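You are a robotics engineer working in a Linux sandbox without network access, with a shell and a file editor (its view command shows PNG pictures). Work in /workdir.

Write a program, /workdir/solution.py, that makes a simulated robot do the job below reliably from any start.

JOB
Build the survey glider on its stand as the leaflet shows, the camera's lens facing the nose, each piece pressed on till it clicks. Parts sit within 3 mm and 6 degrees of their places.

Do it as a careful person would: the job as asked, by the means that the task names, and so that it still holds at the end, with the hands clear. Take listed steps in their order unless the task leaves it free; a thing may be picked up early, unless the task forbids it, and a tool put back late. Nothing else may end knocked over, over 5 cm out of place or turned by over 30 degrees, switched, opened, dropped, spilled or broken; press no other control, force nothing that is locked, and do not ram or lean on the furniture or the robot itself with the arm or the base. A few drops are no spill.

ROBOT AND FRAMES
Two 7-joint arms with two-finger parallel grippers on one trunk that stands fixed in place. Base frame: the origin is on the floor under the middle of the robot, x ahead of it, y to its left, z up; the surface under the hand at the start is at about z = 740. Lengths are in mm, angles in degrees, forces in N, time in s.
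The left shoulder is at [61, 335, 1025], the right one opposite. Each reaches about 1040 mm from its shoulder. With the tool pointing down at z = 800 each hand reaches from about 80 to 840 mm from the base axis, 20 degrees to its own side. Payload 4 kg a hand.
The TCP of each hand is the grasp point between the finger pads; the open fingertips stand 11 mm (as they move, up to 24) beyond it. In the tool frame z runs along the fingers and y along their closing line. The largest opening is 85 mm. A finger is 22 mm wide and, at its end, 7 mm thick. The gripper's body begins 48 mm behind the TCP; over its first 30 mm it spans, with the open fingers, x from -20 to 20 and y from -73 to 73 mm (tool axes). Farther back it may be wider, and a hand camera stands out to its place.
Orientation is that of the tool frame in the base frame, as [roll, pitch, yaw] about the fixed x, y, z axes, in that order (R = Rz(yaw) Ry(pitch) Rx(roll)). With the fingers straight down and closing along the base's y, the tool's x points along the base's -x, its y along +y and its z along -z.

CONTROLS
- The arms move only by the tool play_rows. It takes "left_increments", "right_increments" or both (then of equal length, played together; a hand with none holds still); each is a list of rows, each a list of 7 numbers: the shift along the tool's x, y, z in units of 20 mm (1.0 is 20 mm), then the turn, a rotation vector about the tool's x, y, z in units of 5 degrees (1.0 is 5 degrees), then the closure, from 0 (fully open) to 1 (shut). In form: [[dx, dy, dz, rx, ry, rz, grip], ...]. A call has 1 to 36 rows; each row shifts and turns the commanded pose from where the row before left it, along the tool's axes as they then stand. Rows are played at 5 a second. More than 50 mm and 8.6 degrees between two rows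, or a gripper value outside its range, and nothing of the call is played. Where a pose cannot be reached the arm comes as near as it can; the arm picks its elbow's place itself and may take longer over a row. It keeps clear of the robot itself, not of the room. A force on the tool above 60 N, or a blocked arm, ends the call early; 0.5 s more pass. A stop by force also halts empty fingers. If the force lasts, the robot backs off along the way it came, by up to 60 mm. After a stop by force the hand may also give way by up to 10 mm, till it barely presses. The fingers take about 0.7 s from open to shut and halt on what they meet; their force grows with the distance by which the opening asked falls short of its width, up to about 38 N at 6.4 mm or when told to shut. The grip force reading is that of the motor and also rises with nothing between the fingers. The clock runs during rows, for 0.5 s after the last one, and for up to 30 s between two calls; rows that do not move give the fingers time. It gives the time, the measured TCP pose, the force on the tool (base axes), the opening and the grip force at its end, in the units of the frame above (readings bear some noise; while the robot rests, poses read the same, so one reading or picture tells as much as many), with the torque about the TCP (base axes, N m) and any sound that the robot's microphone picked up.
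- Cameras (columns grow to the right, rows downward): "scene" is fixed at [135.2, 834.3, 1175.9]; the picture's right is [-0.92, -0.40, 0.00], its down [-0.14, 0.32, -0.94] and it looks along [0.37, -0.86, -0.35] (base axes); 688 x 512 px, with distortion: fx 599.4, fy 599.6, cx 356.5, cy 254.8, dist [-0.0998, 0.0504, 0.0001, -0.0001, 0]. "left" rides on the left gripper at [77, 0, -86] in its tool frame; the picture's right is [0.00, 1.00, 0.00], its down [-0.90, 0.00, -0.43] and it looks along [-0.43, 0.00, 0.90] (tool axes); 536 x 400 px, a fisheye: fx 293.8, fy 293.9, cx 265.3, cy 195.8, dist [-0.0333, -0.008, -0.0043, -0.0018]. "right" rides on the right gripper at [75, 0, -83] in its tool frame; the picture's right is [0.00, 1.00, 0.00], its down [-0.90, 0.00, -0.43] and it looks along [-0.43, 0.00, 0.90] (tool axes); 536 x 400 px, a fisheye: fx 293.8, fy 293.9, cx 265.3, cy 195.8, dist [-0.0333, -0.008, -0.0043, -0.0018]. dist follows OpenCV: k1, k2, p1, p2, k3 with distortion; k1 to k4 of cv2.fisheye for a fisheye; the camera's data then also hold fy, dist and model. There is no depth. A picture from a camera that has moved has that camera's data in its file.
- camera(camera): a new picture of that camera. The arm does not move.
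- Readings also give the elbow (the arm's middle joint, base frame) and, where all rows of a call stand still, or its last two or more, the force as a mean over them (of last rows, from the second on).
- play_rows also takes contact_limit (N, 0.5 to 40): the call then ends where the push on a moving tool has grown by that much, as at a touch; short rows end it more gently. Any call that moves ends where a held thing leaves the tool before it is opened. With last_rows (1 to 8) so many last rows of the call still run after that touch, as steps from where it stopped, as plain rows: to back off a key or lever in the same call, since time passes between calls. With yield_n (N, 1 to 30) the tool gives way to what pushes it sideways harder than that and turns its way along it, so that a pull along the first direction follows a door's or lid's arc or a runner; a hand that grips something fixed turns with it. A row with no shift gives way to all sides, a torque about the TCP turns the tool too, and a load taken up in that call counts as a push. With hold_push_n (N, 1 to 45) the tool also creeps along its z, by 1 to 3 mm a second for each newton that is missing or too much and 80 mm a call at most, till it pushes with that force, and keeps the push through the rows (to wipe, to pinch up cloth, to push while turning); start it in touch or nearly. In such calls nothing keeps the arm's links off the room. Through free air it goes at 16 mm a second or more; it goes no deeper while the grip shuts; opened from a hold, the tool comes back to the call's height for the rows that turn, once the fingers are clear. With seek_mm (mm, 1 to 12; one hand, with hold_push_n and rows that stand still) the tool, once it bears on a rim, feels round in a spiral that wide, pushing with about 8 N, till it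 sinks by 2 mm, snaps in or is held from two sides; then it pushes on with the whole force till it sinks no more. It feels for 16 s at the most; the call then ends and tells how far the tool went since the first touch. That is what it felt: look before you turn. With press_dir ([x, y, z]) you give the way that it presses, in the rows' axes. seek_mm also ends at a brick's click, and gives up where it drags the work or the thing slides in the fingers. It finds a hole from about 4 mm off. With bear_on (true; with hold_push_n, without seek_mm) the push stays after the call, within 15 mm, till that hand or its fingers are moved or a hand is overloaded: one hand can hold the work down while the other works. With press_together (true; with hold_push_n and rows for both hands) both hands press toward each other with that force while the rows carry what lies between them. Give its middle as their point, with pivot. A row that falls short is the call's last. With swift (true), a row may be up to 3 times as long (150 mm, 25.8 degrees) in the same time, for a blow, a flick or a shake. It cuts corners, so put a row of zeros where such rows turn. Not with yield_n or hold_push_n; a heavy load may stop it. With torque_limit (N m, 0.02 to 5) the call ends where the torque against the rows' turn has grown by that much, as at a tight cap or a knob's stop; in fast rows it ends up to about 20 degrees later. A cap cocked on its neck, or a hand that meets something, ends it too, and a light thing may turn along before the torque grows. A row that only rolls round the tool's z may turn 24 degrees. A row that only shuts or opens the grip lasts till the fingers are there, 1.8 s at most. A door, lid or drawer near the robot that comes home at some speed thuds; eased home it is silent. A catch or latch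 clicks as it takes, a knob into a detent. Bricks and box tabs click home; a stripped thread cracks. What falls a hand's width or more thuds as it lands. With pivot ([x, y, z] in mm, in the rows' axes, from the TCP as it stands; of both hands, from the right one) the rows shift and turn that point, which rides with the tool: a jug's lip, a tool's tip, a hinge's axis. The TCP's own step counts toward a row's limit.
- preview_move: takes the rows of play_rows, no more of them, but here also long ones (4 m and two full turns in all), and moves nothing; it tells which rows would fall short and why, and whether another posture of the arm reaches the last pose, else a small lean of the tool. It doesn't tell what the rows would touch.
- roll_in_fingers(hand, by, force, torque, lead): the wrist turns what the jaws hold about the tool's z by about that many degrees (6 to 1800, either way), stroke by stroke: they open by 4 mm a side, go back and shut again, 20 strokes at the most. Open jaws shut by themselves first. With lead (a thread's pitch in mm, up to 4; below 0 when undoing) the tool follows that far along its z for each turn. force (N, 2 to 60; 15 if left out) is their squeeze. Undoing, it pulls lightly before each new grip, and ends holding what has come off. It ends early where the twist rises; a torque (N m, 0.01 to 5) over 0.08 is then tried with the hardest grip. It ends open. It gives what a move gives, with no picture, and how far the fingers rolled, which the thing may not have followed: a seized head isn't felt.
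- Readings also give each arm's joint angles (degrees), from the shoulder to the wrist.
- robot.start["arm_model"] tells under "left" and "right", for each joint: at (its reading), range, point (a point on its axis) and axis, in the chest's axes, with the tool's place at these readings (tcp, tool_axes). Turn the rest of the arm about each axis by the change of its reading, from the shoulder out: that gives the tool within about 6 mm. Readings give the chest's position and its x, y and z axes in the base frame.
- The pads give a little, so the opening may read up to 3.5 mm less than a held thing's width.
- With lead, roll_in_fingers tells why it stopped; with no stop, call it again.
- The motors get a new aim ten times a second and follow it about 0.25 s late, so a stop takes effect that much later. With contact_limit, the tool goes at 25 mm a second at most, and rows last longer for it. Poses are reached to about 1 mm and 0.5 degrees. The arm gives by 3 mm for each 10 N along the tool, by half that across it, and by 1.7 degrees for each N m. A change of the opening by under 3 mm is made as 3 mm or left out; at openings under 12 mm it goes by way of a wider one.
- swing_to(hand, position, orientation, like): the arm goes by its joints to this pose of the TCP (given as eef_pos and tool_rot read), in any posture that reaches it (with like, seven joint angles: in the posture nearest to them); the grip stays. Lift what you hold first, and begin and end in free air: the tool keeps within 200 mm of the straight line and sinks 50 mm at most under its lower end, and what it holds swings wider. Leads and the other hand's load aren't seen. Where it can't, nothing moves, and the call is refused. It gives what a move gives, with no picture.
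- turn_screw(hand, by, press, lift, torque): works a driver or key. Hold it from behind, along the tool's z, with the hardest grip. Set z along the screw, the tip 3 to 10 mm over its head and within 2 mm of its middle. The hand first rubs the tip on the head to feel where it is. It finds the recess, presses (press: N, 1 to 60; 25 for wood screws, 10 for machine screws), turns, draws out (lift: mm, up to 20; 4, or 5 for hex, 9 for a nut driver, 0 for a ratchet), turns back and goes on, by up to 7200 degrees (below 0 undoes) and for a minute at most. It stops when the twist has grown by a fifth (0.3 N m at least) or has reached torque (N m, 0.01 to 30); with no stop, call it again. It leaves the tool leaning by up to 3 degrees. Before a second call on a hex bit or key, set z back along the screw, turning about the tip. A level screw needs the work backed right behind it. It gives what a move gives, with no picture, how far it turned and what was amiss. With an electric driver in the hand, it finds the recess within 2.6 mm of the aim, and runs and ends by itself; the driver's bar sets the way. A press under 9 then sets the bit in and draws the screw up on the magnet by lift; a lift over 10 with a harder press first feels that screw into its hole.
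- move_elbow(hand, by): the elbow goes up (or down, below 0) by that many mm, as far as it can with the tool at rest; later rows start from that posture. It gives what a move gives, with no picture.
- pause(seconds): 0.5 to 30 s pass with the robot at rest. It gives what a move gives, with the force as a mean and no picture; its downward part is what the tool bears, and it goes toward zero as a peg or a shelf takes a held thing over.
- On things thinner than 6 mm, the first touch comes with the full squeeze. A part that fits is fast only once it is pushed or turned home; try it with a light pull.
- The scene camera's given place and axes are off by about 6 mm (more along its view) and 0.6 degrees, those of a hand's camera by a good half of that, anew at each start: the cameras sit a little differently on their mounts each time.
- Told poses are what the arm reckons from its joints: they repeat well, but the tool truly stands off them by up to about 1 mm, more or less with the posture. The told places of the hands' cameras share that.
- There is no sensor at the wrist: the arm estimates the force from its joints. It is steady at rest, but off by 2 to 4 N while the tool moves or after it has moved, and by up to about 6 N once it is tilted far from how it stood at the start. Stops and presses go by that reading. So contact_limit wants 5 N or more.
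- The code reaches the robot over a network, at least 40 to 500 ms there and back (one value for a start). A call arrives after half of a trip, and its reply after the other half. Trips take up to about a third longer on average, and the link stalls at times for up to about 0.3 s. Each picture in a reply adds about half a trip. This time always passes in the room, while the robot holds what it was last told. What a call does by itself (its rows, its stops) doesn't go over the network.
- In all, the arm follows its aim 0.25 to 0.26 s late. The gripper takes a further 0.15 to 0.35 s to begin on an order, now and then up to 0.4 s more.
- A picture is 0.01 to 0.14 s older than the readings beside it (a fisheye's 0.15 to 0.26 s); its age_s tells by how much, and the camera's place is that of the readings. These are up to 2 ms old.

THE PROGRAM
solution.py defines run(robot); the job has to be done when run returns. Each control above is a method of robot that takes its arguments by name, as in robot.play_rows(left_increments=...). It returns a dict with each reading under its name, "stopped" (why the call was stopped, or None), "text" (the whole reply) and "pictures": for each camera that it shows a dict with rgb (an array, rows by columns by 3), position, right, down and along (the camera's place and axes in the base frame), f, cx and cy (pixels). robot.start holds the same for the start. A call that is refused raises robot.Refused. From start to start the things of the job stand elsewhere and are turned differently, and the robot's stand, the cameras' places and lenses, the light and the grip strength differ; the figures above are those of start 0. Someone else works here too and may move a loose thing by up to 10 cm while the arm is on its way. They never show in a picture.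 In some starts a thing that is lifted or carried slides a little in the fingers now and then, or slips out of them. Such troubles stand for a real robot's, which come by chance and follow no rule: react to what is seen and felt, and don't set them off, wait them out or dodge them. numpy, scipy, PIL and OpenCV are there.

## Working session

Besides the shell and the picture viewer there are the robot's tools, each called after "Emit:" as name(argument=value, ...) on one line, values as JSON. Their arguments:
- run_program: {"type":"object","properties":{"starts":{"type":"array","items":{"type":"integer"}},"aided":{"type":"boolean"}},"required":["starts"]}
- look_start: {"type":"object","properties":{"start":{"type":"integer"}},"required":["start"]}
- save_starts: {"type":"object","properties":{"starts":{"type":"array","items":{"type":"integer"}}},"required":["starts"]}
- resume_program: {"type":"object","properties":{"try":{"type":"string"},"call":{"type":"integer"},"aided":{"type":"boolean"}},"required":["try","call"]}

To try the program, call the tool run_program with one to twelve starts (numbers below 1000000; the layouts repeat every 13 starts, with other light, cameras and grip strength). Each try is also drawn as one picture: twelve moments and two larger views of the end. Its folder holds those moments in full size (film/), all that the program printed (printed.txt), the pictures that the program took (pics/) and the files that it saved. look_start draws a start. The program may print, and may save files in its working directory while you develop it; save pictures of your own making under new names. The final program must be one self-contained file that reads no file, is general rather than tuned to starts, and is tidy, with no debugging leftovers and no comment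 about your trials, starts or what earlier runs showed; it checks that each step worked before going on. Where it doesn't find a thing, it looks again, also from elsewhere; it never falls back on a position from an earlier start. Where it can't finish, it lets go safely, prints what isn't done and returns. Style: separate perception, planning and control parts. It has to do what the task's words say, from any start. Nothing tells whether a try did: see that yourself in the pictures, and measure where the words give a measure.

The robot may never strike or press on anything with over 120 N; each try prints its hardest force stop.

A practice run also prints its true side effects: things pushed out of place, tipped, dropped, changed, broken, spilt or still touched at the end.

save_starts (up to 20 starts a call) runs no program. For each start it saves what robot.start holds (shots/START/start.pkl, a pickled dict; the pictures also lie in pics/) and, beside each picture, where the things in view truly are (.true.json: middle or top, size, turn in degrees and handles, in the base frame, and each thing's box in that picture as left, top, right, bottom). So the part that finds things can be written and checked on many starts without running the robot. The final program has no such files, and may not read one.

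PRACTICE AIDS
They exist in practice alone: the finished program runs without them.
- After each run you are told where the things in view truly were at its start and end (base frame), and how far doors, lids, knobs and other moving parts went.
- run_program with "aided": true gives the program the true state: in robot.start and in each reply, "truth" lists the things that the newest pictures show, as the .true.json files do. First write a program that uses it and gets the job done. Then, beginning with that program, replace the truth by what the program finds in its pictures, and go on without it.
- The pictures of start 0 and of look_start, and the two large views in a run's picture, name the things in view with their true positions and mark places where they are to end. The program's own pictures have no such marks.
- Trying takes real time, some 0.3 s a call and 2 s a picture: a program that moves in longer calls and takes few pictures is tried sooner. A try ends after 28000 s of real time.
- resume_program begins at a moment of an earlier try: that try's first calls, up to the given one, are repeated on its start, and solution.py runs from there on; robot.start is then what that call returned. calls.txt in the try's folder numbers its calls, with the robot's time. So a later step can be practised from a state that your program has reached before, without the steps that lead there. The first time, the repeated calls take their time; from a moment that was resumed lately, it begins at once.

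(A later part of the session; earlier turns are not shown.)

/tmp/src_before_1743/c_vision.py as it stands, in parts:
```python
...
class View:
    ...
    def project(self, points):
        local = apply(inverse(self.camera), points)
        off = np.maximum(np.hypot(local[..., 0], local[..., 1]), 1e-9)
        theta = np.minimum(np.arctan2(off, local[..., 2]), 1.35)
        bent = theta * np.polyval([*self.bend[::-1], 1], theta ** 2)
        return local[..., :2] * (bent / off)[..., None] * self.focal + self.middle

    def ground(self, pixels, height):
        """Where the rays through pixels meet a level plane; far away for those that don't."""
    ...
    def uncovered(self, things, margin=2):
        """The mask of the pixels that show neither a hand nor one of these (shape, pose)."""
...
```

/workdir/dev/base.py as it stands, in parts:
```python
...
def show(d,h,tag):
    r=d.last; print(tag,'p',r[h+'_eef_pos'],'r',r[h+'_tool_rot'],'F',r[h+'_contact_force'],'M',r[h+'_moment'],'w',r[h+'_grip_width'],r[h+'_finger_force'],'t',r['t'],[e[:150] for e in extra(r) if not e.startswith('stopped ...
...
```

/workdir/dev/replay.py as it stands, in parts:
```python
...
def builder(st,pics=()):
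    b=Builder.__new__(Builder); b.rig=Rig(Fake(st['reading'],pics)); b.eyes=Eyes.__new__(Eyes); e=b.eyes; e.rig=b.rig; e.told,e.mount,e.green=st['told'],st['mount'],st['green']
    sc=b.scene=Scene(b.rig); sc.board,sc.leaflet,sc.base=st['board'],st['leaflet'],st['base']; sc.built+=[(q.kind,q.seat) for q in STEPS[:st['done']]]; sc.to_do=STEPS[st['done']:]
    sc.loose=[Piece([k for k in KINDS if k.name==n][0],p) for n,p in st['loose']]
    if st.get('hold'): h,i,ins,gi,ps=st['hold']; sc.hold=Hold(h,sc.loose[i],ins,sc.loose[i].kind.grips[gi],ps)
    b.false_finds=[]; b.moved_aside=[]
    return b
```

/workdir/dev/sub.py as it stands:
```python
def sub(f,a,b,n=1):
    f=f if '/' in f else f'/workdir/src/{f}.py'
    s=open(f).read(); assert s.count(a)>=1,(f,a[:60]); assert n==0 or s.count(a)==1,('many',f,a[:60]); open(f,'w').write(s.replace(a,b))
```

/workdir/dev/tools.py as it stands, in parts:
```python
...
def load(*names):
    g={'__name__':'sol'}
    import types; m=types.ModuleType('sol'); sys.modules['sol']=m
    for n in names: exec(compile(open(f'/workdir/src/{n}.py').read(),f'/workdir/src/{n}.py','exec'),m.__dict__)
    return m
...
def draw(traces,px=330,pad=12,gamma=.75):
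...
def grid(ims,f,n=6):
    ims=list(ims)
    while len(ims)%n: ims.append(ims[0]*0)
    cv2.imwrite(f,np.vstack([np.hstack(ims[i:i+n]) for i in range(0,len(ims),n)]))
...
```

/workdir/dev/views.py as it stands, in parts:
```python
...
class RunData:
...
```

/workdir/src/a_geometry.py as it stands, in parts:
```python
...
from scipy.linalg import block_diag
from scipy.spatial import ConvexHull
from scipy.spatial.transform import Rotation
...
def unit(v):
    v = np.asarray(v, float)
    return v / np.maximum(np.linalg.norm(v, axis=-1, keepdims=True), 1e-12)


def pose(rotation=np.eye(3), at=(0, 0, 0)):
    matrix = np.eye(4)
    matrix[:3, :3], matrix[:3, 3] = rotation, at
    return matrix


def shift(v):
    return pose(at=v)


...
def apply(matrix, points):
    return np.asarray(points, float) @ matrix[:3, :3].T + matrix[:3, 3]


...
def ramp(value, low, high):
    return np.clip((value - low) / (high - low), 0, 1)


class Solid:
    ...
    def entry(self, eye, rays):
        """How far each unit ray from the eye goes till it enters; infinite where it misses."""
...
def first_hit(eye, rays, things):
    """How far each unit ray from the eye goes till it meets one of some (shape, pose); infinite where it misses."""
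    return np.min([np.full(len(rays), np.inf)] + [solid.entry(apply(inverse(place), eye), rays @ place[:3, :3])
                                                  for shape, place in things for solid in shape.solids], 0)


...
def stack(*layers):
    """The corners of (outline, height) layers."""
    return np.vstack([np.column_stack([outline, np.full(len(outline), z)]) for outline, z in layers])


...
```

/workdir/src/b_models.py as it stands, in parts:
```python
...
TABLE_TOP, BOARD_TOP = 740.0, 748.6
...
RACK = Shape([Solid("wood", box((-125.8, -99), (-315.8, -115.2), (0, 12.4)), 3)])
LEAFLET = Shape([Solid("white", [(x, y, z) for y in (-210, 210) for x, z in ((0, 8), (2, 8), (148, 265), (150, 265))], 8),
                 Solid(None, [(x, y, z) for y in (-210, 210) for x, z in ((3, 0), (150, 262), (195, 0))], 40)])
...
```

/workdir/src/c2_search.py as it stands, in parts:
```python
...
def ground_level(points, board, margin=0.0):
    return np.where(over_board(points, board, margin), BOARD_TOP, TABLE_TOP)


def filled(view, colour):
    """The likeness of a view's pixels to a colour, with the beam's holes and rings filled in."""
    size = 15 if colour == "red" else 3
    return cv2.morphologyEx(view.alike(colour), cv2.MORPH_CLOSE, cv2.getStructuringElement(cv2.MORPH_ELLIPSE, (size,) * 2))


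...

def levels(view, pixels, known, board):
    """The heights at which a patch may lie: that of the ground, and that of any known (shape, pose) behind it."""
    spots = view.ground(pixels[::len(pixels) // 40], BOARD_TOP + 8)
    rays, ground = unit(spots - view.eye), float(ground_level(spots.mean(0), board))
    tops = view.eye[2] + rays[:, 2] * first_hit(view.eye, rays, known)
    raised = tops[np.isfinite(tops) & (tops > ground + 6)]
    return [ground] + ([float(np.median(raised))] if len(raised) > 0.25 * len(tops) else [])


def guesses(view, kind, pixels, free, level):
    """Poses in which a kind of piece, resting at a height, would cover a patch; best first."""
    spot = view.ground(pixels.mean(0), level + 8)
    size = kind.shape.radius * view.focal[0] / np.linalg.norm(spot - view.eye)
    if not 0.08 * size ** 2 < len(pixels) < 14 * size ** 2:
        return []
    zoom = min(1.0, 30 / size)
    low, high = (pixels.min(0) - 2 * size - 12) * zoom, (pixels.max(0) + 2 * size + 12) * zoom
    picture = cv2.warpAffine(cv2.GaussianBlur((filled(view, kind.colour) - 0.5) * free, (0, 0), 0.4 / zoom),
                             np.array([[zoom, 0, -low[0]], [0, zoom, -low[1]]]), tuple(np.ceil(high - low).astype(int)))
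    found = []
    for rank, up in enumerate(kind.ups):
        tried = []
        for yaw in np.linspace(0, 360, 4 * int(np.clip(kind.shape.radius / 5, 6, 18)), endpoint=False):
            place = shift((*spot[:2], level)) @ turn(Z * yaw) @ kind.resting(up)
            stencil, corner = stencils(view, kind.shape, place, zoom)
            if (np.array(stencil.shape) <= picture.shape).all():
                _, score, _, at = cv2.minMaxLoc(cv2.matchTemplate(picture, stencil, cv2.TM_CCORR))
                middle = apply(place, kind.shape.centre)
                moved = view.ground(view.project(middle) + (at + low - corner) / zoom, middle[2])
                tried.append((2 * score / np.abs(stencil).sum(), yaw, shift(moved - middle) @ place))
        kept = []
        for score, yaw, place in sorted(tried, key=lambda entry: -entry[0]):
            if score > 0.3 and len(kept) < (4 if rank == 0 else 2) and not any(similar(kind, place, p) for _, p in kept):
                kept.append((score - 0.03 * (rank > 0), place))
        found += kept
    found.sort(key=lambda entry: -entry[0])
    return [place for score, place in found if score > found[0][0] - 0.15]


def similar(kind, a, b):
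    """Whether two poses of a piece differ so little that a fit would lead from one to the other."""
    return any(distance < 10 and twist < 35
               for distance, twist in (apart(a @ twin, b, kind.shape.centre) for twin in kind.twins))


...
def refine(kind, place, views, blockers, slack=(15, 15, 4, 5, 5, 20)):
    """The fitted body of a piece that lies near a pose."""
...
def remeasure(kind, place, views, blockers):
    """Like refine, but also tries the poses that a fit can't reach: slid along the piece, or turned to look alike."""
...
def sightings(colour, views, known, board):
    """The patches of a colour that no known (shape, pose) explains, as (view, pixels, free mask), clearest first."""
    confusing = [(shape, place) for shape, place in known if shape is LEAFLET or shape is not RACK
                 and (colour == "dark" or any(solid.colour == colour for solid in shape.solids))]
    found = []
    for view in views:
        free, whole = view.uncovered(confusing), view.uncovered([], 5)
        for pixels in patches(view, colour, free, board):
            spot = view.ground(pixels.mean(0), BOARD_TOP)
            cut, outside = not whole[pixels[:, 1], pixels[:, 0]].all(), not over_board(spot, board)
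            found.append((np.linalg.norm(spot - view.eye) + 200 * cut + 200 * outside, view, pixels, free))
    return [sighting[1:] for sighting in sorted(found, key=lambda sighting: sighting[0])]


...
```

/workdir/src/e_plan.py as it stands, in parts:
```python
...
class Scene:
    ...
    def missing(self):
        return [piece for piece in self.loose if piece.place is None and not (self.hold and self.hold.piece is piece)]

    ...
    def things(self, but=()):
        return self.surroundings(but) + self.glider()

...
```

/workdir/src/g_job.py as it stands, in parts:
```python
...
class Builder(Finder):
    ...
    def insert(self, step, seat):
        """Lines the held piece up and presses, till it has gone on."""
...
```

```bash
cd /workdir; cat dev/build.py dev/hooks.py dev/exp_drop.py dev/find1.py dev/replay.py dev/views.py; ls runs | tail -30; df -h . | tail -1
```

```text
"""build.py [final] | [until N] [state FILE]"""
import sys
names=['a_geometry','b_models','c_vision','c2_search','c3_measure','d_arms','e_plan','f_control','g_job']
s=''.join(open(f'/workdir/src/{n}.py').read() for n in names)
import re
s=re.sub(r'\n{2,}# =====',r'\n\n\n# =====',s)
a=sys.argv[1:]
if 'final' not in a:
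    until=int(a[a.index('until')+1]) if 'until' in a else None
    state=open(a[a.index('state')+1],'rb').read() if 'state' in a else None
    s+=f'\n_UNTIL={until}\n_STATE={state!r}\n'+open('/workdir/dev/hooks.py').read()
if 'exp' in a: s+=open(a[a.index('exp')+1]).read()
open('/workdir/solution.py','w').write(s); compile(s,'solution.py','exec'); print(len(s.split('\n')),'lines')


# ---- DEV HOOKS ----
import pickle as _pk, time as _tm, traceback as _tb, os as _os
_LOG=open('log.txt','w'); _N=[0]; _B=[None]; _FITS=[]; _NF=[0]
def _log(*a): print(f"{_B[0].rig.reading['t']:6.1f}" if _B[0] else '',*a,file=_LOG,flush=True)
def _p(T): return f"{np.round(T[:3,3],1).tolist()}"
def _draw(traces,px=300,pad=14):
    traces=[t for t in traces if len(t.points)]
    if not traces: return np.zeros((px,px,3),np.uint8)
    v=traces[0].view; U=traces[0].pixels(); c=(U.min(0)+U.max(0))/2; half=max(45,(U.max(0)-U.min(0)).max()/2+pad+(25 if len(traces)>1 else 0)); s=px/2/half
    M=np.array([[s,0,px/2-s*c[0]],[0,s,px/2-s*c[1]]])
    im=cv2.warpAffine(v.rgb,M,(px,px),flags=cv2.INTER_CUBIC); im=(255*np.clip(im/260,0,1)**.75).astype(np.uint8)[:,:,::-1].copy()
    for t in traces:
        for u,e,w in zip(t.pixels(),t.edges,t.trust):
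            q=u*s+M[:,2]; cv2.circle(im,(int(q[0]*8),int(q[1]*8)),6,(255,0,255) if t is traces[0] else (255,160,0),-1,cv2.LINE_AA,3)
    return im
def _shot(tag,bodies):
    views=[]
    for t in bodies[0].traces or []:
        if t.view not in views: views.append(t.view)
    for v in views[-2:]:
        im=_draw([t for b in bodies for t in b.traces if t.view is v]); _N[0]+=1
        txt=f"{_N[0]} {tag} "+' '.join(f'{b.support:.2f}' for b in bodies)
        cv2.putText(im,txt,(4,14),0,.45,(0,0,0),3); cv2.putText(im,txt,(4,14),0,.45,(255,255,255),1)
        cv2.imwrite(f'ov_{_N[0]:04d}.jpg',im,[1,88])
    return _N[0]
_fit0=fit
def fit(bodies,*a,**k):
    _NF[0]+=1; _fit0(bodies,*a,**k); _FITS.append(list(bodies)); del _FITS[:-40]
def _wrap(cls,name,before=None,after=None):
    f=getattr(cls,name)
    def g(self,*a,**k):
        c=_tm.process_time(); st=before(self,*a,**k) if before else None
        try: r=f(self,*a,**k)
        except Exception as e:
            if not getattr(e,'_l',0): e._l=1; _log('  EXC',name,repr(e))
            if after and name.startswith('sight'): after(self,None,st,*a,**k)
            raise
        if after: after(self,r,st,*a,**k)
        return r
    setattr(cls,name,g)
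def _g(g): return f"{g.grip.tips}{'XYZ'[np.abs(g.grip.closing).argmax()]} lean{g.family[1]}"
def _mv(self,r,st,hand,goal,*a,**k):
    d=apart(self.tool(hand),goal); dj=np.abs(self.joints(hand)-posture(hand,self.tool(hand)).joints).max()
    if not r or self.reading['stopped'] or dj>75 or d[0]>2: _log('   move',hand,_p(goal),'off',np.round(d,1),'dj',round(dj),self.joints(hand).round().tolist(),(self.reading['stopped'] or '').split(';')[0][:90], [l for l in self.reading['text'].split('\n') if 'reach' in l or 'heard' in l])
_wrap(Rig,'move',after=_mv)
_wrap(Rig,'can_go',after=lambda s,r,st,h,legs:r or _log('   preview no',h,len(legs),_p(legs[-1][0]),_PV[0][:200]))
_PV=['']
_wrap(Builder,'watch',after=lambda s,r,st,h,p:_log('  watch',h,_p(s.rig.tool(h)),'eye',(apply(s.rig.tool(h),s.eyes.mount[h][:3,3])-p).round().tolist(),'setbacks',len(s.scene.setbacks)))
_wrap(Rig,'swing',after=lambda s,r,st,h,g:_log('   swing',h,r))
_play0=Rig.play
def _play(self,hand,rows,**o):
    t0=self.tool(hand)
    try: return _play0(self,hand,rows,**o)
    finally:
        R=self.reading; hl=[l for l in R['text'].split('\n') if 'heard' in l or 'since the first' in l]
        if 'hold_push_n' in o or o.get('contact_limit',0)>20: _log('   PRESS',o.get('hold_push_n'),o.get('seek_mm'),'moved',(self.tool(hand)[:3,3]-t0[:3,3]).round(1),'F',R[hand+'_contact_force'],'w',R[hand+'_grip_width'],hl,(R['stopped'] or '').split(': ',1)[-1].split(';')[0][:60])
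        elif hl or np.linalg.norm(R[hand+'_contact_force'])>9 or 'left the' in (R['stopped'] or ''): _log('   note',hand,_p(self.tool(hand)),'F',R[hand+'_contact_force'],'w',R[hand+'_grip_width'],hl,R['stopped'] or '')
Rig.play=_play
_wrap(Builder,'carry_out',before=lambda s,step:(_log('==',step.name,f'cpu {_tm.process_time():.0f}',f'mem {__import__("resource").getrusage(0).ru_maxrss//1000}'),_save(s)))
_wrap(Builder,'take',before=lambda s,p,q=None:_log(' take',p.hand,p.piece.kind.name,_p(p.piece.place),_g(p.grasp),f'c{p.cost:.1f} open{p.opening:.0f}','' if q else 'ASIDE'))
_wrap(Builder,'hand_over',before=lambda s,m:_log(' hand_over',_p(m.place),_g(m.grasp),f'c{m.cost:.1f}'))
_wrap(Builder,'put_down',before=lambda s:_log(' put_down'))
_wrap(Builder,'search',before=lambda s:_log(' search',[p.kind.name for p in s.scene.missing()]))
_wrap(Builder,'seat',before=lambda s,step,seat:_log(' seat',s.scene.hold.hand,_p(s.scene.base@seat)))
_wrap(Builder,'close_on',after=lambda s,r,st,h,k,t,w:_log('  closed',h,s.rig.opening(h),'for',w))
def _idf(s,r,st,views,least): 
    for p in st:
        _log('  found' if p.place is not None else '  not found',p.kind.name,_p(p.place) if p.place is not None else '',p.place[2,:3].round(2) if p.place is not None else '')
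_wrap(Builder,'identify',before=lambda s,*a:s.scene.missing(),after=_idf)
_rm0=remeasure; _RM=[]
def remeasure(kind,place,views,blockers):
    b=_rm0(kind,place,views,blockers); _RM.append((kind,place,b)); return b
_tr0=Builder.track
def _track(s,target,views):
    del _RM[:]
    try: _tr0(s,target,views)
    finally:
        if _RM:
            k,p,b=_RM[0]; n=_shot('track',[b]); _log(f'  track#{n}',' | '.join(f"{k.name} {b.support:.2f}/{support_in(b,views[-1]):.2f} d{(apply(b.place,k.shape.centre)-apply(p,k.shape.centre)).round(1).tolist()} a{apart(p,b.place)[1]:.0f}" for k,p,b in _RM[:4]))
Builder.track=_track
_hb0=held_body; _HB=[None]; _GB=[None]
def held_body(*a): n=_NF[0]; r=_hb0(*a); _HB[0]=r[0]; r[0].n=_NF[0]-n; return r
_rp0=is_reversed; _RP=['']
def is_reversed(body,*a):
    r=_rp0(body,*a); _RP[0]=f' flip{_FITS.pop()[0].evidence-body.evidence:.0f}'; return r
_gb0=glider_body
def glider_body(*a): _GB[0]=_gb0(*a); return _GB[0]
def _sh(s,r,st,*hands,with_glider=False):
    H=s.scene.hold; b=_HB[0]
    if b is None: _log('  held: glider lost',_GB[0].support,_shot('glider',[_GB[0]])); return
    bs=[b]
    if with_glider:
        g=copy.copy(_GB[0]); g.traces=[copy.copy(t) for t in g.traces]; bs.append(g)
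        for t,u in zip(g.traces,b.traces): t.view=u.view
    n=_shot('held',bs); d=H.inside@inverse(st[0]); x=''
    if with_glider and s.scene.base is not None:
        rel=inverse(s.scene.base)@b.place; x=f" G{g.support:.2f} d{(s.scene.base[:3,3]-st[1][:3,3]).round(1).tolist()} @{_p(rel)} tilt{angle(rel[:3,2],Z):.1f} yaw{np.degrees(np.arctan2(rel[1,0],rel[0,0])):.1f}"
    _log(f'  held#{n}',''.join(h[0] for h in hands),[round(support_in(b,t.view),2) for t in b.traces],f'n{b.n}',(apply(d,15*Z)-15*Z).round(1).tolist(),turn_between(np.eye(4),d).round(1).tolist(),x+_RP[0]); _RP[0]=''
def _shb(s,*a,**k): _HB[0]=None; return s.scene.hold.inside.copy(),s.scene.base
_wrap(Builder,'sight_held',before=_shb,after=_sh)
_sb0=seated_body
def seated_body(step,place,views,blockers):
    g=_GB[0]; b=_sb0(step,place,views,blockers); n=_shot('seated',[b,g]); _log(f'  seated#{n}',round(b.support,2),round(g.support,2),_p(inverse(place)@b.place),turn_between(place,b.place).round(1).tolist()); return b
def _state(s):
    sc=s.scene; H=sc.hold
    return dict(call=_CALLS[0],board=sc.board,leaflet=sc.leaflet,base=sc.base,done=len(STEPS)-len(sc.to_do),loose=[(p.kind.name,p.place) for p in sc.loose],told=s.eyes.told,mount=s.eyes.mount,green=s.eyes.green,aim=s.rig.aim,closure=s.rig.closure,
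        hold=H and (H.hand,sc.loose.index(H.piece),H.inside,[i for i,g in enumerate(H.piece.kind.grips) if g.tips==H.grip.tips and (g.closing==H.grip.closing).all()][0],H.passed),reading={k:v for k,v in s.rig.reading.items() if k!='pictures'})
_SF=open('sights.pkl','wb'); _PICS=[]
def _dumped(name):
    f=getattr(Builder,name)
    def g(s,*a,**k):
        st=_pk.dumps(_state(s)); n0=_N[0]; del _PICS[:]
        try: return f(s,*a,**k)
        finally: _pk.dump((name,n0+1,[STEPS.index(x) if isinstance(x,Step) else x for x in a],k,st,list(_PICS)),_SF); _SF.flush()
    setattr(Builder,name,g)
_dumped('sight_held'); _dumped('sight_seated')
_CALLS=[0]; _JF=open("calls.pkl","wb")
def _save(s):
    st=_state(s)
    _pk.dump(st,open(f'state_{st["done"]:02d}.pkl','wb')); _log('   state',st['done'],'call',_CALLS[0])
class _Counting:
    def __init__(s,r): s.__dict__['r']=r
    def __getattr__(s,n):
        f=getattr(s.r,n)
        if n in('play_rows','swing_to','camera','pause','preview_move','move_elbow'):
            def g(*a,**k):
                r=f(*a,**k); _CALLS[0]+=1
                if 'left_elbow' in r: _pk.dump((n,k,{q:v for q,v in r.items() if q!='pictures'}),_JF); _JF.flush()
                if n=='camera': _PICS.append({h:{**p,'rgb':cv2.imencode('.png',p['rgb'])[1]} for h,p in r['pictures'].items()})
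                if n=='preview_move': _PV[0]=r['text']
                if n=='move_elbow': _log('   elbow',k,r[k['hand']+'_joint angles'],r['stopped'] or '')
                return r
            return g
        return f
_init0=Builder.__init__
def _init(s,robot):
    if _STATE:
        st=_pk.loads(_STATE); _CALLS[0]=st['call']
        r=robot.play_rows(left_increments=[[0]*6+[st['closure']['left']]]); r['pictures']={h:robot.camera(camera=h)['pictures'][h] for h in SIDE}; robot.__dict__['start']=r
    _init0(s,robot); _B[0]=s
    if _STATE:
        sc=s.scene; sc.board,sc.leaflet,sc.base=st['board'],st['leaflet'],st['base']; sc.built+=[(q.kind,q.seat) for q in STEPS[:st['done']]]; sc.to_do=STEPS[st['done']:]
        sc.loose=[Piece([k for k in KINDS if k.name==n][0],p) for n,p in st['loose']]; s.eyes.told,s.eyes.mount,s.eyes.green=st['told'],st['mount'],st['green']; s.rig.aim,s.rig.closure=st['aim'],st['closure']; s.survey=lambda:None
        if st.get('hold'): h,i,ins,gi,ps=st['hold']; sc.hold=Hold(h,sc.loose[i],ins,sc.loose[i].kind.grips[gi],ps)
    if _UNTIL: s.scene.to_do=[q for q in s.scene.to_do]
Builder.__init__=_init
_co0=Builder.carry_out
def _co(s,step):
    if _UNTIL is not None and STEPS.index(step)>=_UNTIL: _save(s); raise GiveUp('dev stop')
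    return _co0(s,step)
Builder.carry_out=_co
_rc0=Builder.recover; _MIS=[0]
def _rc(s,m,**k):
    _MIS[0]+=1; _pk.dump(_state(s),open(f'mishap_{_MIS[0]}.pkl','wb'))
    if _MIS[0]>9: raise GiveUp('dev: too many mishaps')
    return _rc0(s,m,**k)
Builder.recover=_rc
_run0=run
def run(robot):
    try: _run0(_Counting(robot))
    except Exception: _tb.print_exc(file=_LOG); _LOG.flush(); raise
    _log('end cpu',round(_tm.process_time()))

_DROPPED=set(); _w0=Builder.watch; _RNG=[None]
def _watch(s,hand,point):
    H=s.scene.hold; step=s.scene.to_do[0]; rig=s.rig
    if _RNG[0] is None: _RNG[0]=np.random.default_rng(int(abs(s.scene.board[0,3]*1e4)))
    if H and step not in _DROPPED and STEPS.index(step) in _DROPS:
        _DROPPED.add(step)
        for _ in range(30):
            a=_RNG[0].uniform(0,6.28); r=_RNG[0].uniform(0,45); tool=shift((r*np.cos(a),r*np.sin(a),3))@rig.tool(H.hand)
            if all(gap(sh,pl,s.scene.obstacles()+s.scene.hand(hand))>3 for T in between(rig.tool(H.hand),tool,8,5) for sh,pl in s.scene.hand(H.hand,T)): rig.move(H.hand,tool,15); break
        _log('  DROP',step.name,_p(inverse(s.scene.base)@rig.tool(H.hand)@H.inside)); rig.set_opening(H.hand,H.grip.width+16); rig.play(H.hand,rig.still(H.hand,8)); s.placing=None; _MIS[0]=0
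        _pk.dump(_state(s),open(f'mishap_d{STEPS.index(step)}.pkl','wb'))
        raise Slip('dropped on purpose')
    return _w0(s,hand,point)
Builder.watch=_watch
"""find1.py RUN mishapN t0 t1: identify offline in the search views"""
import sys
from views import *
R=RunData(sys.argv[1]); st=pickle.load(open(R.d+f'/mishap_{sys.argv[2]}.pkl','rb')); b=builder(st); sc=b.scene
if sc.hold: sc.hold=None
ns=[n for n in sorted(R.pics) if float(sys.argv[3])<R.times.get(n,1e9)<float(sys.argv[4])]; V=[R.view(n) for n in ns]; print(len(V),'views; missing',[p.kind.name for p in sc.missing()])
from tools import grid
grid([np.clip(v.rgb,0,255).astype(np.uint8)[:,:,::-1] for v in V[:6]],'/workdir/v/a.png',3)
kinds=[p.kind for p in sc.missing()]
for i in range(2,min(len(V),int(os.environ.get('N',5)))+1):
    t=time.time(); r=discover(kinds,V[max(0,i-3):i],sc.things(),sc.board)
    print(i,[(k.name,round(q.support,2),round(q.seen),apply(q.place,k.shape.centre).round(1).tolist(),q.place[2,:3].round(2).tolist()) for k,q in r],f'{time.time()-t:.1f}s')
"""helpers to replay sights offline"""
from tools import *
S=load('a_geometry','b_models','c_vision','c2_search','c3_measure','d_arms','e_plan','f_control','g_job'); from sol import *
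import glob
def run_dir(p): return sorted(glob.glob(f'/workdir/runs/{p}*'))[-1]
def records(f):
    f=open(f,'rb')
    while True:
        try: yield pickle.load(f)
        except EOFError: return
class Fake:
    def __init__(s,reading,pics): s.start=reading; s.pics=list(pics)
    def camera(s,camera):
        p=s.pics.pop(0)[camera]; return {'pictures':{camera:{**p,'rgb':cv2.imdecode(p['rgb'],1) if p['rgb'].ndim<3 else p['rgb']}}}
def builder(st,pics=()):
    b=Builder.__new__(Builder); b.rig=Rig(Fake(st['reading'],pics)); b.eyes=Eyes.__new__(Eyes); e=b.eyes; e.rig=b.rig; e.told,e.mount,e.green=st['told'],st['mount'],st['green']
    sc=b.scene=Scene(b.rig); sc.board,sc.leaflet,sc.base=st['board'],st['leaflet'],st['base']; sc.built+=[(q.kind,q.seat) for q in STEPS[:st['done']]]; sc.to_do=STEPS[st['done']:]
    sc.loose=[Piece([k for k in KINDS if k.name==n][0],p) for n,p in st['loose']]
    if st.get('hold'): h,i,ins,gi,ps=st['hold']; sc.hold=Hold(h,sc.loose[i],ins,sc.loose[i].kind.grips[gi],ps)
    b.false_finds=[]; b.moved_aside=[]
    return b
from replay import *
from PIL import Image
class RunData:
    def __init__(s,run):
        s.d=run_dir(run); s.st=pickle.load(open(sorted(glob.glob(s.d+'/state_*.pkl'))[0],'rb'))
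        s.reads=[r for n,k,r in records(s.d+'/calls.pkl')]; s.times={int(l.split()[0]):float(l.split()[1]) for l in open(s.d+'/calls.txt') if l.split()[0].isdigit()}
        s.pics={int(os.path.basename(f).split('_')[0]):f[:-5] for f in glob.glob(s.d+'/pics/*.json') if not os.path.basename(f).startswith('000')}
        cams=[int(l.split()[0]) for l in open(s.d+'/calls.txt') if 'camera' in l and l.split()[0].isdigit()]; s.pics=dict(zip(cams,[s.pics[n] for n in sorted(s.pics)]))
    def view(s,n):
        f=s.pics[n]; h=f.split('_')[-1]; p=json.load(open(f+'.json')); p['rgb']=np.array(Image.open(f+'.png').convert('RGB'))
        r=[r for r in s.reads if r['t']<=s.times[n]][-1]; b=builder({**s.st,'reading':r}); v=b.eyes.view(h,p); v.n=n; v.hand=h; return v
    def after(s,t,count=1):
        """views taken just after the reading at time t"""
        return [s.view(n) for n in sorted(s.pics) if s.times[n]>=t-.05][:count] if 0 else [s.view(n) for n in [n for n in sorted(s.pics) if s.times[n]>=t-.05][:count]]
    def state(s,t):
        best=None
        for f in sorted(glob.glob(s.d+'/state_*.pkl')+glob.glob(s.d+'/mishap_*.pkl')):
            st=pickle.load(open(f,'rb'))
            if st['reading']['t']<=t and (best is None or st['reading']['t']>=best['reading']['t']): best=st
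        return best
019_start11
019_start12
019_start5
019_start6
019_start7
019_start8
019_start9
020_start14
020_start26
020_start28
020_start29
020_start30
020_start31
020_start32
020_start33
020_start34
020_start35
020_start36
020_start37
021_start19
021_start23
021_start27
021_start38
021_start39
021_start41
022_start0
022_start3
022_start4
022_start7
022_start9
/dev/vda        252G  5.1G   77G   7% /
```

```bash
cd /workdir; cp -r src /tmp/src_backup_2113; mkdir -p /workdir/dev/backups; cp -r src dev/backups/src_2113; for r in 0 3 4 7 9; do echo "== $r"; ls runs/022_start$r | grep -E 'mishap' | tr '\n' ' '; echo; grep -E 'DROP|search|  found|EXC' runs/022_start$r/log.txt | cut -c1-150 | head -24; done; grep -E 'DROP|search|  found|EXC' runs/021_start41/log.txt | cut -c1-150 | tail -8; cat dev/tools.py dev/sub.py
```

```text
== 0
mishap_1.pkl mishap_10.pkl mishap_2.pkl mishap_3.pkl mishap_4.pkl mishap_5.pkl mishap_6.pkl mishap_7.pkl mishap_8.pkl mishap_9.pkl mishap_d0.pkl 
  31.2   found green-tipped wing [553.1, 329.4, 748.3] [-0.  0.  1.]
  31.2   found red-tipped wing [600.4, -68.8, 748.8] [-0.  0.  1.]
  31.2   found tailplane [490.8, -277.0, 748.7] [-0.03  0.    1.  ]
  31.2   found beam [500.6, 132.5, 750.2] [-0.01 -0.03  1.  ]
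  31.2   found fin [465.9, 290.1, 761.6] [-0.02  0.99 -0.15]
  31.2   found wing clamp [427.6, 316.5, 750.3] [-0.02  0.03  1.  ]
  31.2   found camera pod [465.6, 211.0, 748.5] [-0.   -0.01  1.  ]
  31.2   found canopy [563.6, 255.1, 759.3] [ 0.04  1.   -0.05]
  31.2   found long pin [417.1, -60.0, 755.8] [-0.    1.   -0.04]
  31.2   found long pin [472.3, -152.0, 757.0] [-0.05  1.   -0.04]
  31.2   found long pin [332.2, -341.9, 753.1] [0.   1.   0.07]
  31.2   found long pin [388.2, -357.4, 754.5] [-0.01  1.    0.05]
  31.2   found short pin [406.4, -143.9, 755.4] [0.   1.   0.01]
  31.2   found short pin [500.5, -135.0, 755.2] [-0.    1.   -0.01]
  64.7   DROP beam on the stand [10.7, -9.1, 38.3]
  68.6   EXC seat Slip('dropped on purpose')
  72.2  search ['beam']
  82.9   found beam [521.2, -22.8, 758.3] [-0.    1.   -0.04]
  88.2  search ['beam']
  93.7   found beam [521.9, -15.1, 769.2] [ 0.02  0.37 -0.93]
 133.0   found beam [521.0, -23.9, 759.2] [-0.  1.  0.]
 138.5  search ['beam']
 143.7   found beam [521.8, -15.0, 768.9] [ 0.02  0.34 -0.94]
 185.6  search ['beam']
== 3
mishap_1.pkl mishap_10.pkl mishap_2.pkl mishap_3.pkl mishap_4.pkl mishap_5.pkl mishap_6.pkl mishap_7.pkl mishap_8.pkl mishap_9.pkl mishap_d0.pkl mishap_d2.pkl 
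  44.5   found green-tipped wing [543.9, 153.2, 748.6] [-0.01  0.    1.  ]
  44.5   found red-tipped wing [549.1, -118.5, 749.5] [-0.02 -0.    1.  ]
  44.5   found tailplane [454.3, -298.0, 749.6] [0.01 0.   1.  ]
  44.5   found beam [449.1, 81.4, 748.3] [-0.   -0.02  1.  ]
  44.5   found fin [464.2, 343.3, 759.4] [ 0.07  0.99 -0.08]
  44.5   found wing clamp [371.9, 345.5, 749.4] [0.01 0.01 1.  ]
  44.5   found camera pod [472.4, 176.6, 748.8] [ 0.01 -0.01  1.  ]
  44.5   found canopy [355.3, 220.8, 758.8] [-0.06  1.   -0.06]
  44.5   found long pin [471.1, -197.1, 756.9] [ 0.05  1.   -0.04]
  44.5   found long pin [321.5, -121.4, 756.2] [-0.02  1.   -0.05]
  44.5   found long pin [402.6, -299.4, 756.9] [ 0.01  1.   -0.04]
  44.5   found long pin [364.3, -368.8, 758.6] [ 0.02  1.   -0.05]
  44.5   found short pin [480.1, -215.6, 756.1] [-0.01  1.   -0.01]
  44.5   found short pin [356.1, -183.7, 755.9] [0.   1.   0.01]
  78.8   DROP beam on the stand [-4.6, -6.7, 38.5]
  82.8   EXC seat Slip('dropped on purpose')
  86.7  search ['beam']
  97.8   found beam [458.8, 67.3, 745.6] [0.01 0.04 1.  ]
 153.0   found long pin [356.1, -332.0, 758.3] [-0.01  1.   -0.05]
 286.2   DROP long pin in hole 4 [-0.6, 6.9, 41.2]
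 290.3   EXC seat Slip('dropped on purpose')
 299.9  search ['long pin']
 351.3   found long pin [438.9, -39.0, 808.0] [-0.03  0.04 -1.  ]
 443.1   EXC seat Mishap('the left hand did not get where it should')
== 4
mishap_1.pkl mishap_10.pkl mishap_2.pkl mishap_3.pkl mishap_4.pkl mishap_5.pkl mishap_6.pkl mishap_7.pkl mishap_8.pkl mishap_9.pkl mishap_d0.pkl 
  38.8   found green-tipped wing [594.9, 206.1, 746.6] [-0.04 -0.01  1.  ]
  38.8   found red-tipped wing [600.1, -71.5, 747.2] [-0.02  0.    1.  ]
  38.8   found tailplane [507.8, -296.7, 748.1] [-0.05 -0.    1.  ]
  38.8   found beam [500.0, 133.8, 748.3] [ 0.   -0.03  1.  ]
  38.8   found fin [500.5, 265.4, 759.0] [-0.07  0.98 -0.17]
  38.8   found wing clamp [423.3, 312.9, 746.1] [-0.03 -0.04  1.  ]
  38.8   found camera pod [412.6, 370.7, 747.6] [-0.01 -0.    1.  ]
  38.8   found canopy [499.7, 382.4, 756.6] [ 0.09  0.99 -0.06]
  38.8   found long pin [466.0, -186.0, 756.2] [-0.01  1.   -0.04]
  38.8   found long pin [411.8, -180.3, 757.4] [ 0.02  1.   -0.06]
  38.8   found long pin [419.3, -328.9, 753.1] [0.01 1.   0.08]
  38.8   found long pin [370.6, -172.2, 756.5] [ 0.01  0.98 -0.22]
  38.8   found short pin [445.4, -116.2, 753.7] [0.03 1.   0.03]
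  38.8   found short pin [352.6, -260.5, 755.0] [ 0.01  1.   -0.05]
  74.9   DROP beam on the stand [27.6, -6.6, 39.1]
  79.1   EXC seat Slip('dropped on purpose')
  83.1  search ['beam']
  95.0   found beam [516.5, -15.1, 771.9] [ 0.    0.06 -1.  ]
 100.7  search ['beam']
 107.5   found beam [515.0, -9.6, 755.3] [0.01 0.99 0.11]
 113.0  search ['beam']
 125.0   found beam [516.2, -14.9, 772.2] [ 0.01  0.06 -1.  ]
 130.7  search ['beam']
 137.5   found beam [535.5, -10.5, 755.6] [-0.   -0.99  0.11]
== 7
mishap_1.pkl mishap_d0.pkl mishap_d2.pkl mishap_d4.pkl 
  39.6   found green-tipped wing [494.3, 104.7, 747.7] [ 0. -0.  1.]
  39.6   found red-tipped wing [493.0, -144.9, 746.3] [-0.01 -0.    1.  ]
  39.6   found tailplane [293.5, -434.2, 748.9] [-0.03 -0.    1.  ]
  39.6   found beam [418.9, 55.8, 747.4] [ 0.02 -0.04  1.  ]
  39.6   found fin [395.5, 251.8, 758.5] [ 0.09  0.99 -0.06]
  39.6   found wing clamp [287.0, 280.8, 746.1] [ 0.04 -0.07  1.  ]
  39.6   found camera pod [368.0, 170.0, 748.3] [-0.07 -0.06  1.  ]
  39.6   found canopy [308.1, 120.9, 744.4] [0.04 0.12 0.99]
  39.6   found long pin [374.6, -239.7, 753.8] [ 0.01  1.   -0.04]
  39.6   found long pin [249.2, -126.9, 754.5] [ 0.01  1.   -0.06]
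  39.6   found long pin [263.4, -228.7, 755.0] [-0.01  1.   -0.07]
  39.6   found long pin [385.8, -393.0, 757.4] [-0.    1.   -0.08]
  39.6   found short pin [448.2, -404.7, 754.7] [-0.    1.   -0.01]
  39.6   found short pin [308.0, -331.2, 754.1] [0.   1.   0.02]
  85.4   DROP beam on the stand [-29.8, 7.7, 38.2]
  89.1   EXC seat Slip('dropped on purpose')
  92.7  search ['beam']
 103.3   found beam [415.3, -92.7, 773.8] [-0.05  0.07 -1.  ]
 138.8   found long pin [239.5, -166.9, 758.8] [-0.01  1.   -0.05]
 336.0   DROP long pin in hole 4 [6.0, -6.9, 39.6]
 339.8   EXC seat Slip('dropped on purpose')
 343.3  search ['long pin']
 353.9   found long pin [411.4, -205.1, 750.3] [ 0.03  1.   -0.03]
 361.6   found long pin [460.9, -366.6, 758.4] [-0.03  0.99 -0.1 ]
== 9
mishap_1.pkl mishap_2.pkl mishap_3.pkl mishap_4.pkl mishap_d0.pkl 
  49.4   found green-tipped wing [514.3, 257.3, 747.4] [-0.03 -0.    1.  ]
  49.4   found red-tipped wing [555.3, -202.6, 749.4] [-0.02 -0.    1.  ]
  49.4   found tailplane [475.9, -209.4, 748.6] [-0.03 -0.    1.  ]
  49.4   found beam [449.8, 80.6, 752.4] [0.01 0.06 1.  ]
  49.4   found fin [423.9, 321.2, 761.0] [ 0.03  0.99 -0.13]
  49.4   found wing clamp [424.3, 238.3, 749.6] [-0.  0.  1.]
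  49.4   found camera pod [353.0, 186.3, 749.8] [-0.04  0.01  1.  ]
  49.4   found canopy [329.9, 279.7, 760.4] [ 0.03  1.   -0.02]
  49.4   found long pin [376.3, -379.4, 757.6] [-0.04  1.   -0.05]
  49.4   found long pin [302.3, 59.3, 756.0] [0.01 1.   0.  ]
  49.4   found long pin [381.4, -251.1, 756.6] [-0.06  1.   -0.04]
  49.4   found long pin [412.1, -249.7, 758.2] [-0.03  1.   -0.07]
  49.4   found short pin [437.7, -392.7, 754.9] [0.02 1.   0.01]
  49.4   found short pin [291.4, -393.1, 755.6] [-0.    1.    0.03]
  90.2   DROP beam on the stand [-1.6, -1.4, 38.7]
  94.7   EXC seat Slip('dropped on purpose')
  98.9  search ['beam']
 166.5   found beam [460.6, -10.5, 811.7] [ 0.05 -0.27 -0.96]
 188.4   EXC close_on Mishap('the fingers did not get hold of the beam')
 215.4   EXC close_on Mishap('the fingers did not get hold of the beam')
 231.3   found beam [446.8, -36.3, 767.7] [ 0.1 -0.  -1. ]
 238.5  search ['beam']
 443.0   EXC carry_out GiveUp('the beam is nowhere to be seen')
  31.3   found long pin [522.2, -392.1, 755.0] [ 0.    1.   -0.02]
  31.3   found long pin [621.5, -377.8, 759.1] [-0.01  1.   -0.09]
  31.3   found long pin [634.4, -211.8, 758.3] [-0.04  1.   -0.03]
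  31.3   found short pin [620.7, -316.1, 755.3] [ 0.    1.   -0.01]
  31.3   found short pin [567.5, -290.8, 755.2] [-0.    1.   -0.03]
  64.2   EXC move Slip('the piece has slipped out of the fingers')
  67.7  search ['beam']
 154.7   EXC carry_out GiveUp('the beam is nowhere to be seen')
import sys,pickle,json,os,time
sys.path[:0]=['/workdir/src','/workdir/dev']
import numpy as np, cv2
def load(*names):
    g={'__name__':'sol'}
    import types; m=types.ModuleType('sol'); sys.modules['sol']=m
    for n in names: exec(compile(open(f'/workdir/src/{n}.py').read(),f'/workdir/src/{n}.py','exec'),m.__dict__)
    return m
def told(p):
    M=np.array([p['right'],p['down'],p['along']],float); u,_,v=np.linalg.svd(M); T=np.eye(4); T[:3,:3]=(u@v).T; T[:3,3]=p['position']; return T
def draw(traces,px=330,pad=12,gamma=.75):
    traces=[t for t in traces if len(t.points)]
    if not traces: return np.zeros((px,px,3),np.uint8)
    v=traces[0].view; U=np.vstack([t.pixels() for t in traces]); c=(U.min(0)+U.max(0))/2; half=(U.max(0)-U.min(0)).max()/2+pad; s=px/2/half
    M=np.array([[s,0,px/2-s*c[0]],[0,s,px/2-s*c[1]]])
    im=cv2.warpAffine(v.rgb,M,(px,px),flags=cv2.INTER_CUBIC); im=(255*np.clip(im/260,0,1)**gamma).astype(np.uint8)[:,:,::-1].copy()
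    for t in traces:
        for u,e,w in zip(t.pixels(),t.edges,t.trust):
            q=u*s+M[:,2]; cv2.circle(im,(int(q[0]*8),int(q[1]*8)),7,(255,0,255),-1,cv2.LINE_AA,3)
            if w>.2: q=e*s+M[:,2]; cv2.circle(im,(int(q[0]*8),int(q[1]*8)),5,(0,255,255),-1,cv2.LINE_AA,3)
    return im
def grid(ims,f,n=6):
    ims=list(ims)
    while len(ims)%n: ims.append(ims[0]*0)
    cv2.imwrite(f,np.vstack([np.hstack(ims[i:i+n]) for i in range(0,len(ims),n)]))
def label(im,t): cv2.putText(im,t,(4,14),0,.45,(0,0,0),3); cv2.putText(im,t,(4,14),0,.45,(255,255,255),1); return im
from scipy.spatial.transform import Rotation as _R
def toolpose(r,h):
    T=np.eye(4); T[:3,:3]=_R.from_euler('xyz',r[h+'_tool_rot'],degrees=True).as_matrix(); T[:3,3]=r[h+'_eef_pos']; return T
NAMES={'glider stand':'stand','fuselage beam':'beam','long jumbo pin':'long pin','short jumbo pin':'short pin','tail fin':'fin'}
def truth(start):
    s=start if os.path.exists(f'shots/{start}') else start%13; th={}
    for c in ['scene','left','right']:
        for t in json.load(open(f'shots/{s}/pics/000_{c}.true.json'))['things']:
            if 'centre' in t: th[(t['name'],tuple(t['centre']))]={**t,'name':NAMES.get(t['name'],t['name'])}
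    return list(th.values())
def make_views(S,A,cal=True):
    out=[]
    for h in('left','right'):
        B=[s for s in A if s['cam']==h]
        if not B: continue
        for s in B: s['green']=S.board_colour(s['pic']['rgb'])
        g=np.median([s['green'] for s in B if s['green'] is not None],0)
        C=[S.inverse(toolpose(s['read'],h))@told(s['pic']) for s in B]; mount=np.median(C,0); u,_,v=np.linalg.svd(mount[:3,:3]); mount[:3,:3]=u@v
        vs=[]
        for s in B:
            hands=[((S.fingers if k==h else S.gripper)(int(round(min(85,s['read'][k+'_grip_width'])))),toolpose(s['read'],k)) for k in('left','right')]
            v=S.View(s['pic'],told(s['pic'])@S.inverse(mount),mount,g if s['green'] is None else s['green'],hands); v.shot=s; vs.append(v)
        o=[v for v in vs if v.shot['read'][h+'_grip_width']>84][:8]
        if o: S.calibrate_on_pads(o)
        for v in vs: v.mount=o[0].mount if o else mount
        out+=vs
    return out
def sub(f,a,b,n=1):
    f=f if '/' in f else f'/workdir/src/{f}.py'
    s=open(f).read(); assert s.count(a)>=1,(f,a[:60]); assert n==0 or s.count(a)==1,('many',f,a[:60]); open(f,'w').write(s.replace(a,b))
```

```bash
cd /workdir; python3 - <<'EOF'
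import sys; sys.path.insert(0,'dev')
from sub import sub
s=open('src/c2_search.py').read()
a=s.index('def levels('); b=s.index('def guesses(')
s=s[:a]+s[b:]
s=s.replace('''def guesses(view, kind, pixels, free, level):
    """Poses in which a kind of piece, resting at a height, would cover a patch; best first."""
    spot = view.ground(pixels.mean(0), level + 8)
''','''def lying_guesses(view, kind, pixels, free, board):
    """Poses in which a kind of piece, lying on the board or the table, would cover a patch; best first."""
    level = float(ground_level(view.ground(pixels.mean(0), BOARD_TOP + 8), board))
    spot = view.ground(pixels.mean(0), level + 8)
''')
s=s.replace('''def similar(kind, a, b):''','''def confusable(colour, known):
    """Those of some (shape, pose) against which a piece of this colour would not show."""
    return [(shape, place) for shape, place in known if shape is LEAFLET or shape is not RACK
            and (colour == "dark" or any(solid.colour == colour for solid in shape.solids))]


def carve(points, colour, views, known):
    """How far (-2 to 1) the views agree that a 2-D array of points lies in a piece of a colour; 0 if none can tell."""
    total, weight = 0.0, 1.0
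    for view in views:
        pixels, sight = view.project(points).astype(np.float32), (points - view.eye).reshape(-1, 3)
        free, alike = (cv2.remap(picture.astype(np.float32), pixels, None, cv2.INTER_LINEAR)
                       for picture in (view.uncovered(confusable(colour, known)), filled(view, colour)))
        free *= (first_hit(view.eye, unit(sight), known) > np.linalg.norm(sight, axis=1)).reshape(free.shape)
        total, weight = total + free * (3 * ramp(alike, 0.15, 0.6) - 2), weight + free
    return np.where(points[..., 2] < TABLE_TOP, -2.0, total / weight)


def stray_guesses(view, kind, pixels, views, known):
    """Poses at any height and tilt in which a piece would cover a patch and be on its colour in all views.

    Many random poses are each improved by trial and error; the best of them come first.
    """
    sweep = np.array([view.ground(pixels[::len(pixels) // 40], height) for height in range(744, 890, 3)])
    agreed = carve(sweep, kind.colour, views, known)
    cloud, radius, cell = sweep[agreed > 0.55], kind.shape.radius, np.clip(kind.shape.radius / 16, 2, 4)
    if (agreed.max(0) > 0.55).mean() < 0.4:
        return []
    low, high = np.percentile(cloud, 10, axis=0) - 1.3 * radius, np.percentile(cloud, 90, axis=0) + 1.3 * radius
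    low[2], high[2] = max(low[2], TABLE_TOP - 8), min(high[2], 900)
    cells = np.stack(np.meshgrid(*map(np.arange, low, high, [cell] * 3), indexing="ij"), -1)
    room = carve(cells.reshape(-1, *cells.shape[2:]), kind.colour, views, known).reshape(cells.shape[:3])
    random = np.random.default_rng(0)
    points = random.choice(np.vstack([solid.skin + 2 * unit(solid.centre - solid.skin) for solid in kind.shape.solids
                                      if solid.colour == kind.colour]), 90) - kind.shape.centre
    turns = Rotation.random(12000, random)
    middles = random.choice(cloud, len(turns)) - turns.apply(random.choice(points, len(turns)))
    for spread in (12, 8, 6, 5, 4, 3, 2, 1.5, 1, 0):
        placed = turns.as_matrix() @ points.T + (middles - low)[..., None]
        scores = map_coordinates(gaussian_filter(room, spread / 3 / cell), placed.swapaxes(0, 1) / cell, order=1,
                                 cval=-2).mean(1)
        best = scores.reshape(100, -1).argmax(1) + np.arange(0, len(scores), len(scores) // 100)
        noise = random.normal(0, spread, (100, 40, 6)) * random.random((100, 40, 1))
        found = [(scores[i], pose(turns[i].as_matrix(), middles[i]) @ shift(-kind.shape.centre)) for i in best]
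        turns = turns[best.repeat(40)] * Rotation.from_rotvec(noise[..., :3].reshape(-1, 3) / swing_radii(points))
        middles = middles[best.repeat(40)] + noise[..., 3:].reshape(-1, 3)
    return distinct(kind, found, 8, max(0.15, scores.max() - 0.15))


def swing_radii(points):
    """How far some points lie from each of the three axes, at most."""
    return np.array([np.linalg.norm(np.cross(points, axis), axis=1).max() for axis in (X, Y, Z)])


def distinct(kind, scored, count, least):
    """The best few of some (score, pose) that score more than least, leaving out near repeats."""
    kept = []
    for score, place in sorted(scored, key=lambda entry: -entry[0]):
        if score > least and len(kept) < count and not any(similar(kind, place, p) for _, p in kept):
            kept.append((score, place))
    return kept


def similar(kind, a, b):''')
s=s.replace('''        kept = []
        for score, yaw, place in sorted(tried, key=lambda entry: -entry[0]):
            if score > 0.3 and len(kept) < (4 if rank == 0 else 2) and not any(similar(kind, place, p) for _, p in kept):
                kept.append((score - 0.03 * (rank > 0), place))
        found += kept
''','''        found += [(score - 0.03 * (rank > 0), place) for score, place in distinct(kind, tried, 2 if rank else 4, 0.3)]
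''').replace('np.abs(stencil).sum(), yaw, shift','np.abs(stencil).sum(), shift')
s=s.replace('''    confusing = [(shape, place) for shape, place in known if shape is LEAFLET or shape is not RACK
                 and (colour == "dark" or any(solid.colour == colour for solid in shape.solids))]
''','').replace('view.uncovered(confusing)','view.uncovered(confusable(colour, known))')
open('src/c2_search.py','w').write(s)
sub('a_geometry','from scipy.spatial import ConvexHull','from scipy.ndimage import gaussian_filter, map_coordinates\nfrom scipy.spatial import ConvexHull')
EOF
cat > dev/stray1.py <<'EOF'
"""stray1.py RUN mishapN t0 t1: the stray finder on the search views"""
import sys
from views import *
R=RunData(sys.argv[1]); st=pickle.load(open(R.d+f'/mishap_{sys.argv[2]}.pkl','rb')); b=builder(st); sc=b.scene
sc.hold=None
ns=[n for n in sorted(R.pics) if float(sys.argv[3])<R.times.get(n,1e9)<float(sys.argv[4])]; V=[R.view(n) for n in ns][:int(os.environ.get('N',4))]; print(len(V),'views; missing',[p.kind.name for p in sc.missing()])
kind=sc.missing()[0].kind; ims=[]; known=sc.things()
for view,pixels,free in sightings(kind.colour,V,known,sc.board)[:int(os.environ.get('M',2))]:
    t=time.time(); G=stray_guesses(view,kind,pixels,V,known); print('patch',len(pixels),view.ground(pixels.mean(0),760).round(),len(G),f'{time.time()-t:.1f}s')
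    B=[]
    for sc_,place in G:
        q=refine(kind,place,V,known,(8,8,8,15,15,15)); B.append(q); print(f'  {sc_:.2f}',apply(place,kind.shape.centre).round(1),place[2,:3].round(2),'->',round(q.support,2),round(q.evidence),apply(q.place,kind.shape.centre).round(1),q.place[2,:3].round(2))
    if B:
        q=max(B,key=lambda q:q.evidence); q=remeasure(kind,q.place,V,known); print(' best',round(q.support,2),round(q.evidence),apply(q.place,kind.shape.centre).round(1),q.place[2,:3].round(2))
        ims+=[draw([t],300,30) for t in q.traces]
if ims: grid(ims,'/workdir/v/a.png',4)
EOF
cd dev; python3 stray1.py 022_start9 d0 98 170
```

```text
4 views; missing ['beam']
patch 5767 [451. -17. 760.] 3 1.8s
  0.55 [448.6 -15.7 808.8] [-0.04 -0.22 -0.98] -> 0.52 316 [448.2 -13.9 809.8] [ 0.   -0.35 -0.94]
  0.44 [443.2 -12.9 803.3] [-0.14  0.95  0.28] -> 0.59 484 [447.6 -14.2 819.3] [0.   0.91 0.41]
  0.43 [435.  -17.1 805.9] [-0.08 -0.38 -0.92] -> 0.56 402 [447.5 -14.5 811.2] [ 0.   -0.48 -0.88]
 best 0.69 915 [449.2 -14.3 819.3] [ 0.   -0.45  0.9 ]
patch 6225 [454. -10. 760.] 3 1.8s
  0.55 [448.8 -15.  808.7] [-0.05 -0.25 -0.97] -> 0.52 329 [448.2 -13.9 809.7] [ 0.   -0.36 -0.93]
  0.51 [451.3 -16.9 810.4] [-0.01  0.75  0.66] -> 0.56 343 [449.3 -14.3 819.3] [-0.    0.45  0.89]
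  0.41 [447.  -13.7 814. ] [ 0.11 -0.18 -0.98] -> 0.67 629 [449.6 -14.2 819.4] [-0.   -0.42 -0.91]
 best 0.68 649 [449.2 -14.3 819.3] [-0.   -0.45 -0.89]
```

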